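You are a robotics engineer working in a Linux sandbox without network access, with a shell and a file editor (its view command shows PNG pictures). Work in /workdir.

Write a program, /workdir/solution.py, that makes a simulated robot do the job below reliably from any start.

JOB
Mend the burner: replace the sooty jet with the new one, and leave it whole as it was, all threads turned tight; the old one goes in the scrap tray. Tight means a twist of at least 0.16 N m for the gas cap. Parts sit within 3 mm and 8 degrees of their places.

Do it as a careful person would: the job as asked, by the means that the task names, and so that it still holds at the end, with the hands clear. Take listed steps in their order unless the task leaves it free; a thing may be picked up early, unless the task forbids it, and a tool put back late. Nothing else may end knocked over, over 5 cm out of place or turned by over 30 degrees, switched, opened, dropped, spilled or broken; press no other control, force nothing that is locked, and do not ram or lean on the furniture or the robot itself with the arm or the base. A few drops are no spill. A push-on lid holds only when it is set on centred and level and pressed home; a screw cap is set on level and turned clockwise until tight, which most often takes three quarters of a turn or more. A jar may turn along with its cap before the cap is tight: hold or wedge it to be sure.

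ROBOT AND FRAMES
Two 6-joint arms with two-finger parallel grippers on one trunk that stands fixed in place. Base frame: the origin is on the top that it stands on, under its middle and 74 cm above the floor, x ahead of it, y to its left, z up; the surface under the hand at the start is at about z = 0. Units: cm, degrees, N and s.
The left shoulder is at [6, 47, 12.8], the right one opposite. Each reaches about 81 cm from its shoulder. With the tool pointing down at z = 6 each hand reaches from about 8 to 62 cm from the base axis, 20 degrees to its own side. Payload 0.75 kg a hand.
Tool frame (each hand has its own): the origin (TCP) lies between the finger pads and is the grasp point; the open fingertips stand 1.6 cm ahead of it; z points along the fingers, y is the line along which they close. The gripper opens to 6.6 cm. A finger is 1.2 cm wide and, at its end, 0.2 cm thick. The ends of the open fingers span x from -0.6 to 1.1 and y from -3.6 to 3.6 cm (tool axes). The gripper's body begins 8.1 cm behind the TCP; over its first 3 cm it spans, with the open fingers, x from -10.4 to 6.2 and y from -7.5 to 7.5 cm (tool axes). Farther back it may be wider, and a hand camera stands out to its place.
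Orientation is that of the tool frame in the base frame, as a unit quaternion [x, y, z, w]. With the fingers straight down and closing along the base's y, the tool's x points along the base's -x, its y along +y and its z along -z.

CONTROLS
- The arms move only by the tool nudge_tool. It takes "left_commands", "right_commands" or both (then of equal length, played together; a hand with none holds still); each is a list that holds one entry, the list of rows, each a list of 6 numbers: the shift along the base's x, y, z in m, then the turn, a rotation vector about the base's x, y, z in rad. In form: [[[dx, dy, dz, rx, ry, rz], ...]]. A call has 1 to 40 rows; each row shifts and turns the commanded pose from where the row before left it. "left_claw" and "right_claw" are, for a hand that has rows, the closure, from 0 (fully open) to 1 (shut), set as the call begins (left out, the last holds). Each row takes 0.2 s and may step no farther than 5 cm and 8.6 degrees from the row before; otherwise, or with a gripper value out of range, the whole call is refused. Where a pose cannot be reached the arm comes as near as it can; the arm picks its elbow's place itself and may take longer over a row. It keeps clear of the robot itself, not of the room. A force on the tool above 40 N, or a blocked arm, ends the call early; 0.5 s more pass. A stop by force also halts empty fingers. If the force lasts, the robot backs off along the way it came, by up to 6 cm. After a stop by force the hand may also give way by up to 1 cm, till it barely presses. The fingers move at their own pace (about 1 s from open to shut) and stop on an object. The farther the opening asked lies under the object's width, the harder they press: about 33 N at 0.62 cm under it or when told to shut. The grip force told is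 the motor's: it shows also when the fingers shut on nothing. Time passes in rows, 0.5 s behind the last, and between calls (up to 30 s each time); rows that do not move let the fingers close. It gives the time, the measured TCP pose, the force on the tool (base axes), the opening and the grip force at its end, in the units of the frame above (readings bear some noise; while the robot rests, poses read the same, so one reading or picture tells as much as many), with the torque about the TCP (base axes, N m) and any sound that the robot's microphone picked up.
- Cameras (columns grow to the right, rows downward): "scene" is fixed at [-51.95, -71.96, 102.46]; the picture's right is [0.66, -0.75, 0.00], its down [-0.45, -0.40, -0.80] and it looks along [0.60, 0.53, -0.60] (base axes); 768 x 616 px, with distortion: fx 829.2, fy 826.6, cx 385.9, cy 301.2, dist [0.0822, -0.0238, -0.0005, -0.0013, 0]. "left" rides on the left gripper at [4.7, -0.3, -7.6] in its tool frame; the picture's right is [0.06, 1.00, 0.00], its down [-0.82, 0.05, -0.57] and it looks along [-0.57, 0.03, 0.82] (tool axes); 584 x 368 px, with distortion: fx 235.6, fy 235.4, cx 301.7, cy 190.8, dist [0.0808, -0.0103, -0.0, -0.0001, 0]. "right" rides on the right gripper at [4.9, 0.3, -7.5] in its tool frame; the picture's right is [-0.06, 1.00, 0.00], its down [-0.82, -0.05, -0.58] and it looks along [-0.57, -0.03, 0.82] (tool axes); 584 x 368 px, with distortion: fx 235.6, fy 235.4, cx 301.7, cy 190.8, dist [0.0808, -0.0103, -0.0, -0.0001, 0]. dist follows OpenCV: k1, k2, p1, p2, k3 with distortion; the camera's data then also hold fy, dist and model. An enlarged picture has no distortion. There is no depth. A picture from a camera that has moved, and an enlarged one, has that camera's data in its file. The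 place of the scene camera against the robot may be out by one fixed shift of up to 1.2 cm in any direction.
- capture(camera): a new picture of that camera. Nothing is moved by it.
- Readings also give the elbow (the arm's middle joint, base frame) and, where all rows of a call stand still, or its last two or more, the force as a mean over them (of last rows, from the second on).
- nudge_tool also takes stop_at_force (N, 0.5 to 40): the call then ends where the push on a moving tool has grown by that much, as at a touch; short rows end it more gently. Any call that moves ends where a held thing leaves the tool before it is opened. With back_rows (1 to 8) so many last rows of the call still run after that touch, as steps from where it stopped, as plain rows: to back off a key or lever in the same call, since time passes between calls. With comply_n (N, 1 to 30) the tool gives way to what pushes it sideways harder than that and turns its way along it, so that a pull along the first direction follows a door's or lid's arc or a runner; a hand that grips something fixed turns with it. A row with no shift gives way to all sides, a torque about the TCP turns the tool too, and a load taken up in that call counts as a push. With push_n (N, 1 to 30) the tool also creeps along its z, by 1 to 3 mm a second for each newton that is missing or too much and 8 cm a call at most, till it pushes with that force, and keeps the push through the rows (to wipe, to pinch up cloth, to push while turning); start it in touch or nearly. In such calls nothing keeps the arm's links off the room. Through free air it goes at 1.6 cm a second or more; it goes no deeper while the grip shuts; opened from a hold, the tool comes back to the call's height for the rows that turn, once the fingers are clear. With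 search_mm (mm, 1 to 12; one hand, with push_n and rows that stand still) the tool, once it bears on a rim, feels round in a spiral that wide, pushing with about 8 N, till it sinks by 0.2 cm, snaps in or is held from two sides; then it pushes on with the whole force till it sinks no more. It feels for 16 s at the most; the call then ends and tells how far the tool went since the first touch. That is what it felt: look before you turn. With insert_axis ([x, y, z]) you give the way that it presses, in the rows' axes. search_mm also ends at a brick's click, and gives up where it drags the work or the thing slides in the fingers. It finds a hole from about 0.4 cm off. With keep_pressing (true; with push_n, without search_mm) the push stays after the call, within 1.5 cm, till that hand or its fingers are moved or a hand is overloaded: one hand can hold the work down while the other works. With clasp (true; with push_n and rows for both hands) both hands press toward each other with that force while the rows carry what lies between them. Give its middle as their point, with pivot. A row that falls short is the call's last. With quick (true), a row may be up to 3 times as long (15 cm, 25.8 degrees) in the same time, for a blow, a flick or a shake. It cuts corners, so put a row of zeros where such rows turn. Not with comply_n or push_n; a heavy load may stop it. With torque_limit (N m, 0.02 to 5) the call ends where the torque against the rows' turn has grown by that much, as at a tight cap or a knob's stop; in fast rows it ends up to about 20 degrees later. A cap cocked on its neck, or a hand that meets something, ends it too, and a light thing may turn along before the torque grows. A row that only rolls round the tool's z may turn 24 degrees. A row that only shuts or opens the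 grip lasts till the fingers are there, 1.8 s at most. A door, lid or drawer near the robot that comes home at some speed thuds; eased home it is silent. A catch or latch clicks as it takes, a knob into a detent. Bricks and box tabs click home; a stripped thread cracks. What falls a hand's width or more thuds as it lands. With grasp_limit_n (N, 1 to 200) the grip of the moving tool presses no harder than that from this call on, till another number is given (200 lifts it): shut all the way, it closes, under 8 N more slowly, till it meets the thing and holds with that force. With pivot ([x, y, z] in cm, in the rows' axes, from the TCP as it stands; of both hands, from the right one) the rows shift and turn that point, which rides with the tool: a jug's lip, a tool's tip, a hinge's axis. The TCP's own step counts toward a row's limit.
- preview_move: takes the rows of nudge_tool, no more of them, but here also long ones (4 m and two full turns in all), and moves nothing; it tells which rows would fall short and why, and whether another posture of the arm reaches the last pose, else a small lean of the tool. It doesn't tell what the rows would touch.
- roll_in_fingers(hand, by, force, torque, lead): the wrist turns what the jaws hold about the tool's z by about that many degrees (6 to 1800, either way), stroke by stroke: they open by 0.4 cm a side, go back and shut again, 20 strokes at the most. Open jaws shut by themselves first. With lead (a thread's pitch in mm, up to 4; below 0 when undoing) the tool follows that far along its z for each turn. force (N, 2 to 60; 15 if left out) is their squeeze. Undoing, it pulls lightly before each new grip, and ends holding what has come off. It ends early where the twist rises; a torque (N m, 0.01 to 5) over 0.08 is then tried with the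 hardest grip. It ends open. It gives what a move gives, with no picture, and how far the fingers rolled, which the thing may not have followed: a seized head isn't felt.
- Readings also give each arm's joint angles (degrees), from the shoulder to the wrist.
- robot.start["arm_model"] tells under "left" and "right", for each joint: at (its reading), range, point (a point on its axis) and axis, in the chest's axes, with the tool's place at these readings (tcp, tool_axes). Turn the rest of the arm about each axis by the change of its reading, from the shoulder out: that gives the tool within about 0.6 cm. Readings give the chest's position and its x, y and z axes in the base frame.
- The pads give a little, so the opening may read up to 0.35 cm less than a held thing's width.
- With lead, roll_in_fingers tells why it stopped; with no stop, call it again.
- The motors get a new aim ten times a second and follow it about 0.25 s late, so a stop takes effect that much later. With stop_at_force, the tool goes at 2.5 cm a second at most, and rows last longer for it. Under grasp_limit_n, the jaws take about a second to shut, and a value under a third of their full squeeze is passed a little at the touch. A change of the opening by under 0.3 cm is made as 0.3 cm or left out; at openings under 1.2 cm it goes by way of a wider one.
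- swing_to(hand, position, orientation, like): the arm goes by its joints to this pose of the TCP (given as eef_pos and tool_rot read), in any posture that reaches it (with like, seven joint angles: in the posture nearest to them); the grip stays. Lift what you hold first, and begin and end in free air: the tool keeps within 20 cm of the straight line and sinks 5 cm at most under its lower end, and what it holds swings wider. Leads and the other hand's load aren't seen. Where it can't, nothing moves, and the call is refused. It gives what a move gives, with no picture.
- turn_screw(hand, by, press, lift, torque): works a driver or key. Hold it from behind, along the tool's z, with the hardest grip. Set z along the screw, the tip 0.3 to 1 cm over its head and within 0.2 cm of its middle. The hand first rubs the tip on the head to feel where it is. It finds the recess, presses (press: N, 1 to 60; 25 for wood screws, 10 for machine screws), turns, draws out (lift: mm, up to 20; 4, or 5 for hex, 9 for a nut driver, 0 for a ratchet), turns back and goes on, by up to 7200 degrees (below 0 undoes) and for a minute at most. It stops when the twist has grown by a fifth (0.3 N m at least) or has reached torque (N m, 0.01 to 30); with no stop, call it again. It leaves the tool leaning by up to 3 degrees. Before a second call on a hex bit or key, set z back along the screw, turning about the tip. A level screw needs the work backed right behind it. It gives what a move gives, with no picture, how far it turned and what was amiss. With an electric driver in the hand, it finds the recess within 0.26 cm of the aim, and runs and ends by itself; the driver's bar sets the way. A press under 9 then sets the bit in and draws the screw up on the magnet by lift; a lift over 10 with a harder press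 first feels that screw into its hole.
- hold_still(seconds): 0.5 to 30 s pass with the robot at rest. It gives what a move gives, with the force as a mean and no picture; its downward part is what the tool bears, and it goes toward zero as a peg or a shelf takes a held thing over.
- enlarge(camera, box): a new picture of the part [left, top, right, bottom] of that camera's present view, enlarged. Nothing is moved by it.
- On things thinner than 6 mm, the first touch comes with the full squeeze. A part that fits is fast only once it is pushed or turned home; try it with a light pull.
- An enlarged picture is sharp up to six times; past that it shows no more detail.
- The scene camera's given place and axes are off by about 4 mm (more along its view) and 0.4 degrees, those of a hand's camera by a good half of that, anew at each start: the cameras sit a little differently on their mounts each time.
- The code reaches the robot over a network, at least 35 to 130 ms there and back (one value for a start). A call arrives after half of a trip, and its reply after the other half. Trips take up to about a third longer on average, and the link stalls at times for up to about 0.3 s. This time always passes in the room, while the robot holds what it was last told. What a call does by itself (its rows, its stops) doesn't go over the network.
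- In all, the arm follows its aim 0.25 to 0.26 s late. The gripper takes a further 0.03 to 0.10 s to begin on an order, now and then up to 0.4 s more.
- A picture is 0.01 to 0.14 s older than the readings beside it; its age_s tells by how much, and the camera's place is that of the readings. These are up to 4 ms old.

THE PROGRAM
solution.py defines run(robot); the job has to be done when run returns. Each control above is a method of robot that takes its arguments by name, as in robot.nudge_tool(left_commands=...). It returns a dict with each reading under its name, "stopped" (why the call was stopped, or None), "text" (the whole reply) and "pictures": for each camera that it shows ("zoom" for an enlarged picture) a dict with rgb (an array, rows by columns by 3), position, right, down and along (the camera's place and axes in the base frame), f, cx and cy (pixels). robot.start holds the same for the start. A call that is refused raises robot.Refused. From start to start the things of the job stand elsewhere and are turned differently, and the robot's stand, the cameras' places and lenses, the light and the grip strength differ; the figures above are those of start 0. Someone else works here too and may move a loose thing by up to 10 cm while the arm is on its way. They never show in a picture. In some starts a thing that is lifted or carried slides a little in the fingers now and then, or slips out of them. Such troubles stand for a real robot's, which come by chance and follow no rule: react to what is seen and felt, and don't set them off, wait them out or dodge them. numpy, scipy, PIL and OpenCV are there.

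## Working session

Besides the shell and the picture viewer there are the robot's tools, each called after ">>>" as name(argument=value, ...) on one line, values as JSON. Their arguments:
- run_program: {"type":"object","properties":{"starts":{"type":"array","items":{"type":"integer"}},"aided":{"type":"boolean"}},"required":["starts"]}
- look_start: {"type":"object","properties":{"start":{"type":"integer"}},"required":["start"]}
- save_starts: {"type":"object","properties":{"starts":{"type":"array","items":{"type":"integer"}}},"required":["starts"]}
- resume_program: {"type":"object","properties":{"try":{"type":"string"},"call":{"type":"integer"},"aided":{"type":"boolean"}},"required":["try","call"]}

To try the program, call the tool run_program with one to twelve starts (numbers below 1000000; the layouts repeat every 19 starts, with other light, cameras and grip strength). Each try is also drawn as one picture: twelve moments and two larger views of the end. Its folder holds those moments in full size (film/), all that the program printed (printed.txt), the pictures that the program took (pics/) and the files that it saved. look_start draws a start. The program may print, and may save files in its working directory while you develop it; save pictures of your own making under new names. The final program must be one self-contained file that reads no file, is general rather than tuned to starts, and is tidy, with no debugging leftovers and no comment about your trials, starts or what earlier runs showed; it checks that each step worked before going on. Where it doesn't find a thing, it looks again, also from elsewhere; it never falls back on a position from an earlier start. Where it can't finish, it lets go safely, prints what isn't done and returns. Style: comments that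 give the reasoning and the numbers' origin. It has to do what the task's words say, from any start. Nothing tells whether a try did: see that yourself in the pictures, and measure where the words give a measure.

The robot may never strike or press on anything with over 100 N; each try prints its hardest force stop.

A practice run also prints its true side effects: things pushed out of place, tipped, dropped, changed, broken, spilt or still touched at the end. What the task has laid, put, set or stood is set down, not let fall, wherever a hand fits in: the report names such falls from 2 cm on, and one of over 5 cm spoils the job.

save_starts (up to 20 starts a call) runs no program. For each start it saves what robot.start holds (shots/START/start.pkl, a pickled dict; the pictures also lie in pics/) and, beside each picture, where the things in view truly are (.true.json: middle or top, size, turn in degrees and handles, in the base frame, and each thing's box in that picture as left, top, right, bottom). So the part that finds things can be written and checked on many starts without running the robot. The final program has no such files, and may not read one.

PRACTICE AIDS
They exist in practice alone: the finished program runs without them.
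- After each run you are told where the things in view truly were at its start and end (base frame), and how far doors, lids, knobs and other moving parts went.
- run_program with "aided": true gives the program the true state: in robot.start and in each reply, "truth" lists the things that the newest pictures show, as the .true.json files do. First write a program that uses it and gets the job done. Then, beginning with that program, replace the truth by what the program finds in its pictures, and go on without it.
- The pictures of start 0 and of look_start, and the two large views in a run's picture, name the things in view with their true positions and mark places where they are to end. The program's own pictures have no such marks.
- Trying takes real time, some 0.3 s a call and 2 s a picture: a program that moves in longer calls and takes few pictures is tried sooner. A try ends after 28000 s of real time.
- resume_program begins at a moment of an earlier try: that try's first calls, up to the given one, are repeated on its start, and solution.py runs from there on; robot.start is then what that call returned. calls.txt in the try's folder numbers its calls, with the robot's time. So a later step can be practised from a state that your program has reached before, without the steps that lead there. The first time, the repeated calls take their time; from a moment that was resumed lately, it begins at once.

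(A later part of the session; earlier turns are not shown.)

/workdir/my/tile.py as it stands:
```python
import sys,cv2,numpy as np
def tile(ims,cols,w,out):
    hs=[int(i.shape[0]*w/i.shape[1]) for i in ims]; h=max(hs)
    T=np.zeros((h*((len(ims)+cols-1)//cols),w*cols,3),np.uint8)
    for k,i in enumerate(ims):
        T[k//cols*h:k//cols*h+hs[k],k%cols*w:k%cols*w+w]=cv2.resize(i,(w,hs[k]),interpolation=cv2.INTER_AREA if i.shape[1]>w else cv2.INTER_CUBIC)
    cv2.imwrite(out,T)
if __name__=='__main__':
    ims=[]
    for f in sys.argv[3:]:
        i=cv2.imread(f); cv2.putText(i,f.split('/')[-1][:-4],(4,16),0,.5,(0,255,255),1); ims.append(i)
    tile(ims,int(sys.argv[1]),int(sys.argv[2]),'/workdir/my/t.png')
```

>>> run_program(starts=[20,22,28,24,25,27], aided=true)

```text
start 20: the program ran to its end; ended at 319 s after 184 calls; force stops 0; side effects: none; picture: runs/024_start20/film.png
truly, at the start (base frame, cm): new jet middle [44.5, -18.5, 0.6], turned -82.0 degrees; gas cap middle [27.0, 2.0, 15.8], turned -90.0 degrees; scrap tray top [27.0, 38.0, 0.4], turned -90.0 degrees; scrap tray middle [27.0, 38.0, 1.4], turned -90.0 degrees; leaflet middle [63.1, 10.3, 13.3], turned -96.0 degrees
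truly, at the end (base frame, cm): new jet middle [44.5, -18.5, 0.6], turned -82.0 degrees; gas filter middle [27.0, 2.0, 15.7], turned -90.0 degrees; gas cap middle [51.9, 4.4, 2.0], turned 90.0 degrees; sooty jet middle [27.0, 2.0, 12.8], turned -90.0 degrees; scrap tray top [27.0, 38.0, 0.4], turned -90.0 degrees; scrap tray middle [27.0, 38.0, 1.4], turned -90.0 degrees; leaflet middle [64.5, 10.3, 13.3], turned -94.0 degrees; notebook middle [68.0, 54.5, 0.7], turned -99.0 degrees
truly, parts that move: ball valve lever turns from 90 (shut) to 0 (open) degrees: 0 at the start, 0 to 0 on the way, 0 at the end
Stopped because the gas cap is not to be found. Not done: take the gas cap off; stand the filter in the rack; lay the sooty jet in the scrap tray; fit the new jet; fit the filter; screw the gas cap on tight; check the scrap tray.
 in g
    return f(self,*a,**k)
  File "solution.py", line 1598, in stand_back
    elif arm and np.linalg.norm(arm.tool[:3, 3] - self.cap.middle) < 3:
                                                  ^^^^^^^^^^^^^^^
  File "solution.py", line 902, in middle
    return apply(self.pose, self.pivot)
  File "solution.py", line 33, in apply
    return np.asarray(points, float) @ T[:3, :3].T + T[:3, 3]
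                                       ~^^^^^^^^
TypeError: 'NoneType' object is not subscriptable

start 22: the program ran to its end; ended at 359 s after 184 calls; force stops 0; side effects: jet old was dropped, not set down; picture: runs/024_start22/film.png
truly, at the start (base frame, cm): new jet middle [16.7, -12.5, 0.6], turned 83.0 degrees; gas cap middle [22.0, 2.0, 15.8], turned -90.0 degrees; scrap tray top [22.0, 38.0, 0.4], turned -90.0 degrees; scrap tray middle [22.0, 38.0, 1.4], turned -90.0 degrees; ball valve lever middle [63.2, -52.0, 4.8], turned to 0.0 degrees (shut 90.0, open 0.0)
truly, at the end (base frame, cm): new jet middle [16.7, -12.5, 0.6], turned 83.0 degrees; gas filter middle [21.9, -36.1, 4.8], turned -117.0 degrees; sooty jet middle [14.8, 4.3, 0.6], turned 153.0 degrees; scrap tray top [22.0, 38.0, 0.4], turned -90.0 degrees; scrap tray middle [22.0, 38.0, 1.4], turned -90.0 degrees; ball valve lever middle [63.2, -52.0, 4.8], turned to 0.0 degrees (shut 90.0, open 0.0)
truly, parts that move: ball valve lever turns from 90 (shut) to 0 (open) degrees: 0 at the start, 0 to 0 on the way, 0 at the end
Stopped because no grasp takes the sooty jet from where it is to where it should go. Not done: lay the sooty jet in the scrap tray; fit the new jet; fit the filter; screw the gas cap on tight; check the scrap tray.

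start 28: the program ran to its end; ended at 377 s after 199 calls; force stops 0; side effects: jet old was dropped, not set down; picture: runs/024_start28/film.png
truly, at the start (base frame, cm): new jet middle [34.0, -14.3, 0.6], turned -148.0 degrees; gas cap middle [27.0, -3.0, 15.8], turned -90.0 degrees; scrap tray top [27.0, 33.0, 0.4], turned -90.0 degrees; scrap tray middle [27.0, 33.0, 1.4], turned -90.0 degrees; leaflet middle [52.9, -1.4, 13.3], turned -100.0 degrees
truly, at the end (base frame, cm): new jet middle [34.0, -14.3, 0.6], turned -148.0 degrees; gas filter middle [26.9, -31.1, 4.8], turned -161.0 degrees; gas cap middle [10.0, -18.2, 3.1], turned 45.0 degrees; sooty jet middle [15.2, -7.4, 2.5], turned -104.0 degrees; scrap tray top [27.0, 33.0, 0.4], turned -90.0 degrees; scrap tray middle [27.0, 33.0, 1.4], turned -90.0 degrees
Stopped because no grasp takes the sooty jet from where it is to where it should go. Not done: lay the sooty jet in the scrap tray; fit the new jet; fit the filter; screw the gas cap on tight; check the scrap tray.

start 24: the program ran to its end; ended at 913 s after 461 calls; force stops 0; side effects: none; picture: runs/024_start24/film.png
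truly, at the start (base frame, cm): new jet middle [20.7, -24.9, 0.6], turned 25.0 degrees; gas cap middle [22.0, -13.0, 15.8], turned -90.0 degrees; scrap tray top [22.0, 23.0, 0.4], turned -90.0 degrees; scrap tray middle [22.0, 23.0, 1.4], turned -90.0 degrees; leaflet middle [60.4, -12.5, 13.3], turned -94.0 degrees
truly, at the end (base frame, cm): gas cap middle [22.0, -13.0, 15.8], turned 102.0 degrees; sooty jet middle [22.0, 23.3, 1.0], turned 38.0 degrees; scrap tray top [22.1, 23.4, 0.4], turned -91.0 degrees; scrap tray middle [22.1, 23.4, 1.4], turned -91.0 degrees
The burner is mended, and the sooty jet lies in the scrap tray.

start 25: the program ran to its end; ended at 497 s after 268 calls; force stops 0; side effects: none; picture: runs/024_start25/film.png
truly, at the start (base frame, cm): new jet middle [10.7, -13.2, 0.6], turned -139.0 degrees; gas cap middle [27.0, 2.0, 15.8], turned -90.0 degrees; scrap tray top [27.0, 38.0, 0.4], turned -90.0 degrees; scrap tray middle [27.0, 38.0, 1.4], turned -90.0 degrees; leaflet middle [58.7, -0.1, 13.3], turned -70.0 degrees
truly, at the end (base frame, cm): new jet middle [27.0, 2.0, 12.8], turned -121.0 degrees; gas filter middle [30.2, -4.8, 0.8], turned 96.0 degrees; gas cap middle [8.9, 18.3, 3.1], turned 75.0 degrees; sooty jet middle [26.9, 37.6, 1.0], turned 100.0 degrees; scrap tray top [27.0, 38.0, 0.4], turned -90.0 degrees; scrap tray middle [27.0, 38.0, 1.4], turned -90.0 degrees
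Stopped because no grasp takes the gas filter from where it is to where it should go. Not done: fit the filter; screw the gas cap on tight; check the scrap tray.

start 27: the program ran to its end; ended at 529 s after 288 calls; force stops 0; side effects: none; picture: runs/024_start27/film.png
truly, at the start (base frame, cm): new jet middle [13.1, -28.0, 0.6], turned -112.0 degrees; gas cap middle [27.0, 2.0, 15.8], turned -90.0 degrees; scrap tray top [27.0, 38.0, 0.4], turned -90.0 degrees; scrap tray middle [27.0, 38.0, 1.4], turned -90.0 degrees
truly, at the end (base frame, cm): new jet middle [27.0, 2.0, 12.8], turned -121.0 degrees; gas filter middle [31.2, -27.9, 0.8], turned -18.0 degrees; gas cap middle [9.1, 18.1, 3.1], turned 129.0 degrees; sooty jet middle [27.0, 38.5, 1.0], turned 99.0 degrees; scrap tray top [27.0, 38.6, 0.4], turned -86.0 degrees; scrap tray middle [27.0, 38.6, 1.4], turned -86.0 degrees
truly, parts that move: ball valve lever turns from 90 (shut) to 0 (open) degrees: 0 at the start, 0 to 0 on the way, 0 at the end
Stopped because no grasp takes the gas filter from where it is to where it should go. Not done: fit the filter; screw the gas cap on tight; check the scrap tray.
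```

```bash
cd /workdir && for s in 22 28 25 27; do echo == $s; tac runs/024_start$s/log.txt | awk '/DROP/{print;exit} {print}' | tac | grep -E "fit|truth|grasp|STOP|FAILED" | cut -c1-150 | head -14; done; grep -E "truth scrap tray|DROP|> put|> pick" runs/024_start27/log.txt | grep -B3 "truth scrap" | tail -12 | cut -c1-100
```

```text
== 22
 338.6 #173     truth sooty jet [14.8, 4.3, 0.6] 153.0 81
 347.1 #181   fit43 OLD_JET sup 0.61 at [23.8  -0.6   1.18] moved [-1.   -2.6   0.06] rot [ -1.    5.8 106.1] z [-0.27  0.96  0.09] 0.8s
 349.9 #183   fit44 OLD_JET sup 0.83 at [15.56  3.89  0.58] moved [ 0.76  1.09 -0.04] rot [   0.2    0.3 -122.8] z [-0.54 -0.83  0.14] 0.9s
 349.9 #183 FAILED bring_sootyjet Failed('no grasp takes the sooty jet from where it is to where it should go')
== 28
 334.5 #173     truth sooty jet [14.3, -7.7, 2.6] -108.0 159
 335.9 #174     truth sooty jet [15.2, -7.4, 2.5] -104.0 180
 339.7 #178   fit40 BURNER sup 0.87 at [26.96 -2.83 13.75] moved [ 0.06  0.06 -0.13] rot [ 0. -0. -0.] z [-0. -0.  1.] 0.3s
 339.7 #179   fit41 OLD_JET sup 0.12 at [26.92 -3.   12.92] moved [ 0.02 -0.12  0.14] rot [ 0.2 -0.1 45.8] z [ 0. -0.  1.] 0.3s
 342.2 #181   fit42 BURNER sup 0.92 at [26.95 -2.84 13.8 ] moved [ 0.05  0.04 -0.08] rot [ 0. -0. -0.] z [-0. -0.  1.] 0.3s
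 342.2 #182   fit43 OLD_JET sup 0.12 at [26.88 -3.03 12.94] moved [-0.02 -0.15  0.16] rot [ 0.1 -0.1 40.3] z [-0. -0.  1.] 0.3s
 344.9 #184   fit44 BURNER sup 0.87 at [26.99 -2.86 13.82] moved [ 0.09  0.02 -0.06] rot [ 0.  -0.1  0. ] z [-0. -0.  1.] 0.3s
 344.9 #185   fit45 OLD_JET sup 0.21 at [26.73 -2.34 12.54] moved [-0.17  0.55 -0.24] rot [-0.8  0.  33.2] z [-0.    0.01  1.  ] 0.3s
 353.4 #190   fit46 OLD_JET sup 0.19 at [-3.32 41.52  0.7 ] moved [ 0.68 -0.08  0.08] rot [-2.9 -0.3  2.7] z [0.99 0.05 0.15] 0.9s
 355.8 #192   fit47 OLD_JET sup 0.00 at [ 1.05 35.83  2.51] moved [ 1.45 -1.37  1.89] rot [-62.9 -62.9 -73.1] z [0. 0. 1.] 0.9s
 363.6 #196   fit48 OLD_JET sup 0.84 at [27.44 -1.54  3.04] moved [-1.76  0.06  1.92] rot [-70.3 -58.6 -80.2] z [0.01 0.01 1.  ] 0.9s
 368.1 #198   fit49 OLD_JET sup 1.00 at [15.19 -7.36  2.52] moved [-0.01  0.24  1.9 ] rot [ 85.9  68.  -73.5] z [ 0.01 -0.   -1.  ] 0.9s
 368.1 #198 FAILED bring_sootyjet Failed('no grasp takes the sooty jet from where it is to where it should go')
== 25
 463.2 #249     truth gas filter [32.6, -19.0, 0.8] 99.0 90
 464.4 #250     truth gas filter [30.4, -5.8, 0.8] 99.0 90
 465.5 #251     truth gas filter [30.2, -4.8, 0.8] 96.0 90
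 475.6 #259   fit55 FILTER sup 0.24 at [32.36  5.83  1.29] moved [ 0.76 -0.57  0.01] rot [-0.2  2.  89.5] z [ 0.01  1.   -0.02] 1.0s
 488.9 #267   fit56 FILTER sup 0.79 at [30.9  -5.31  0.51] moved [-0.3  -0.11 -0.28] rot [-2.9 -0.2  5.6] z [1.  0.1 0. ] 1.0s
 488.9 #267 FAILED bring_gasfilter Failed('no grasp takes the gas filter from where it is to where it should go')
 488.9 #267 FAILED install_gasfilter Failed('no grasp takes the gas filter from where it is to where it should go')
== 27
 513.3 #279     truth gas filter [31.2, -27.9, 0.8] -18.0 90
 520.7 #287   fit72 FILTER sup 0.70 at [ 31.79 -27.87   0.58] moved [ 0.19  0.53 -0.2 ] rot [   1.1   -0.1 -107.8] z [-0.31 -0.95 -0.01] 1.0s
 520.7 #287 FAILED bring_gasfilter Failed('no grasp takes the gas filter from where it is to where it should go')
 520.7 #287 FAILED install_gasfilter Failed('no grasp takes the gas filter from where it is to where it should go')
   3.2 #1     truth scrap tray [27.0, 38.0, 1.4] -90.0 0
 150.7 #78 > pick gas cap
 171.1 #87 > put left
 173.4 #88 DROP gas cap [19.36  6.57 19.55]
 175.4 #89     truth scrap tray [27.0, 38.6, 1.4] -86.0 0
```

View /workdir/runs/024_start20/film.png

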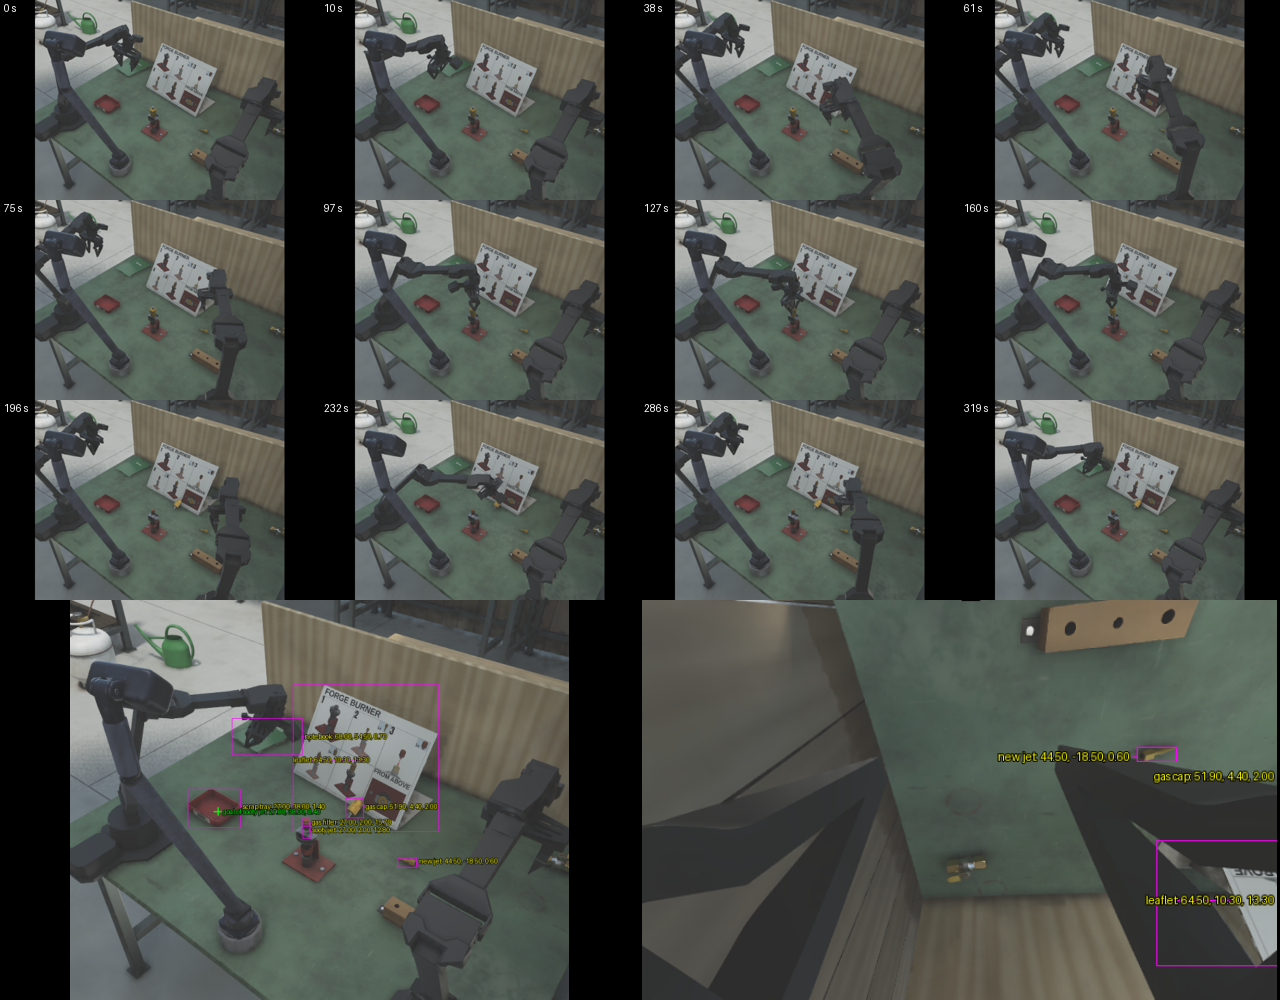

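```bash
cd /workdir && awk '/DROP/{f=1} f' runs/024_start20/log.txt | grep -E "fit|truth" | cut -c1-130 | head -24; python3 -c "
st=eval(open('runs/024_start20/snap_survey.txt').read()); print([ [round(v,1) for v in r] for r in st['things']['leaflet'][0]])"; cd runs; python3 ../my/tile.py 3 584 $(grep -E "fit[0-9]+ CAP sup .* at \[ ?5" 024_start20/log.txt | head -3 | awk '{printf "024_start20/fit%03da_CAP.jpg ", substr($3,4)}') 024_start28/fit048a_OLD_JET.jpg 024_start27/fit072a_FILTER.jpg 024_start25/fit056a_FILTER.jpg 024_start22/fit044a_OLD_JET.jpg
```

```text
 172.0 #87     truth gas cap [51.9, 4.4, 2.0] 90.0 117
 172.0 #87     truth leaflet [64.5, 10.3, 13.3] -94.0 0
 175.6 #91     truth gas filter [27.0, 2.0, 15.7] -90.0 0
 175.6 #91     truth sooty jet [27.0, 2.0, 12.8] -90.0 0
 180.7 #95   fit20 CAP sup 0.59 at [51.61  4.75  1.76] moved [-0.39 -0.85  0.14] rot [-25.8   8.2 170.4] z [-0.95  0.11 -0.3 ] 1.0
 186.1 #99   fit21 CAP sup 0.42 at [51.96  4.25  1.48] moved [ 0.36 -1.35 -0.14] rot [  -1.8   -9.2 -161.8] z [-0.95 -0.31  0.04] 
 219.7 #120     truth notebook [68.0, 54.5, 0.7] -99.0 0
 226.0 #126   fit22 CAP sup 0.61 at [51.62  4.69  1.68] moved [-0.78 -0.51  0.06] rot [-25.1  12.2 170.2] z [-0.95  0.11 -0.3 ] 1.
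 232.3 #130   fit23 CAP sup 0.63 at [51.63  4.67  1.72] moved [-0.37 -0.53  0.1 ] rot [-27.6   1.8 172.1] z [-0.95  0.09 -0.31] 1.
 309.8 #180   fit24 CAP sup 0.36 at [51.31  3.19  1.6 ] moved [-2.69 -0.01 -0.02] rot [  1.3   1.3 -96.9] z [-0.12 -0.99 -0.03] 1.
[[1.0, -0.1, 0.0, 67.0], [0.1, 1.0, 0.0, 12.4], [0.0, 0.0, 1.0, 0.0], [0.0, 0.0, 0.0, 1.0]]
```

View /workdir/my/t.png

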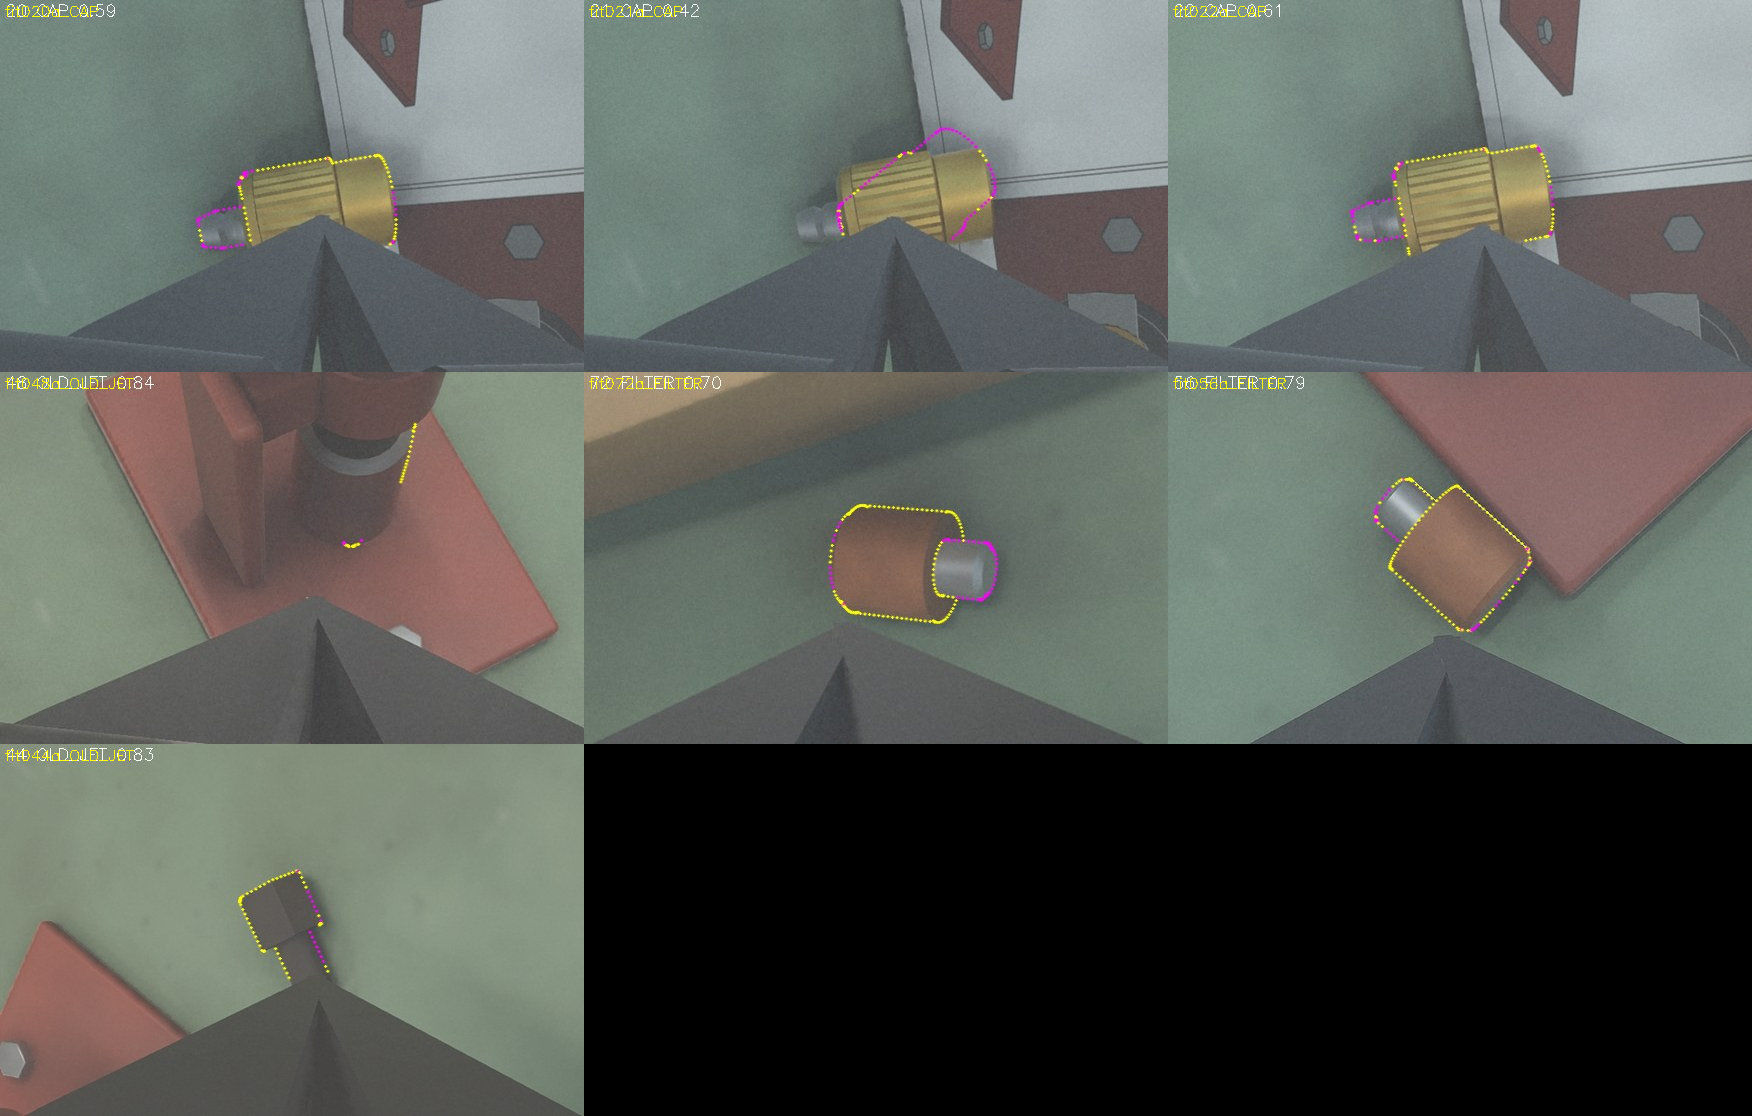

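```bash
cd /workdir; wc -l src/*.py; ls my; ls runs | tail -30
```

```text
   89 src/10_geom.py
  341 src/20_fit.py
   63 src/25_things.py
  175 src/30_kin.py
  216 src/40_arm.py
  271 src/50_see.py
  121 src/60_plan.py
  195 src/70_job.py
  132 src/80_cap.py
   23 src/90_run.py
 1626 total
D.pkl
a.png
a0.png
a1.png
a2.png
a3.png
a4.png
b.png
ba.py
base0.py
build.sh
cam.py
dbg.py
dev.py
e1.py
e2.py
e3.py
e4.py
e5.py
e6.py
e7.py
e8.py
m0.png
m12.png
m18.png
m6.png
mkresume.py
model0.py
mont.py
o1.txt
o2.txt
obs.pkl
off.py
old
p1.py
p2.py
p3.py
p4.py
p5.py
p6.py
p7.py
res.py
sub.py
sum.py
t.png
t1.py
t10.py
t11.py
t12.py
t2.py
t20.py
t21.py
t22.py
t23.py
t24.py
t25.py
t26.py
t27.py
t28.py
t29.py
t3.py
t30.py
t31.py
t32.py
t33.py
t34.py
t35.py
t4.py
t5.py
t6.py
t7.py
t7.txt
t8.py
t9.py
tile.py
019_start7
019_start8
019_start9
020_start0
020_start4
020_start5
020_start6
020_start7
020_start8
021_start11
021_start13
021_start14
021_start15
021_start16
021_start17
021_start18
021_start7
022_start17
023_start20
023_start21
023_start22
023_start23
023_start26
023_start28
024_start20
024_start22
024_start24
024_start25
024_start27
024_start28
```

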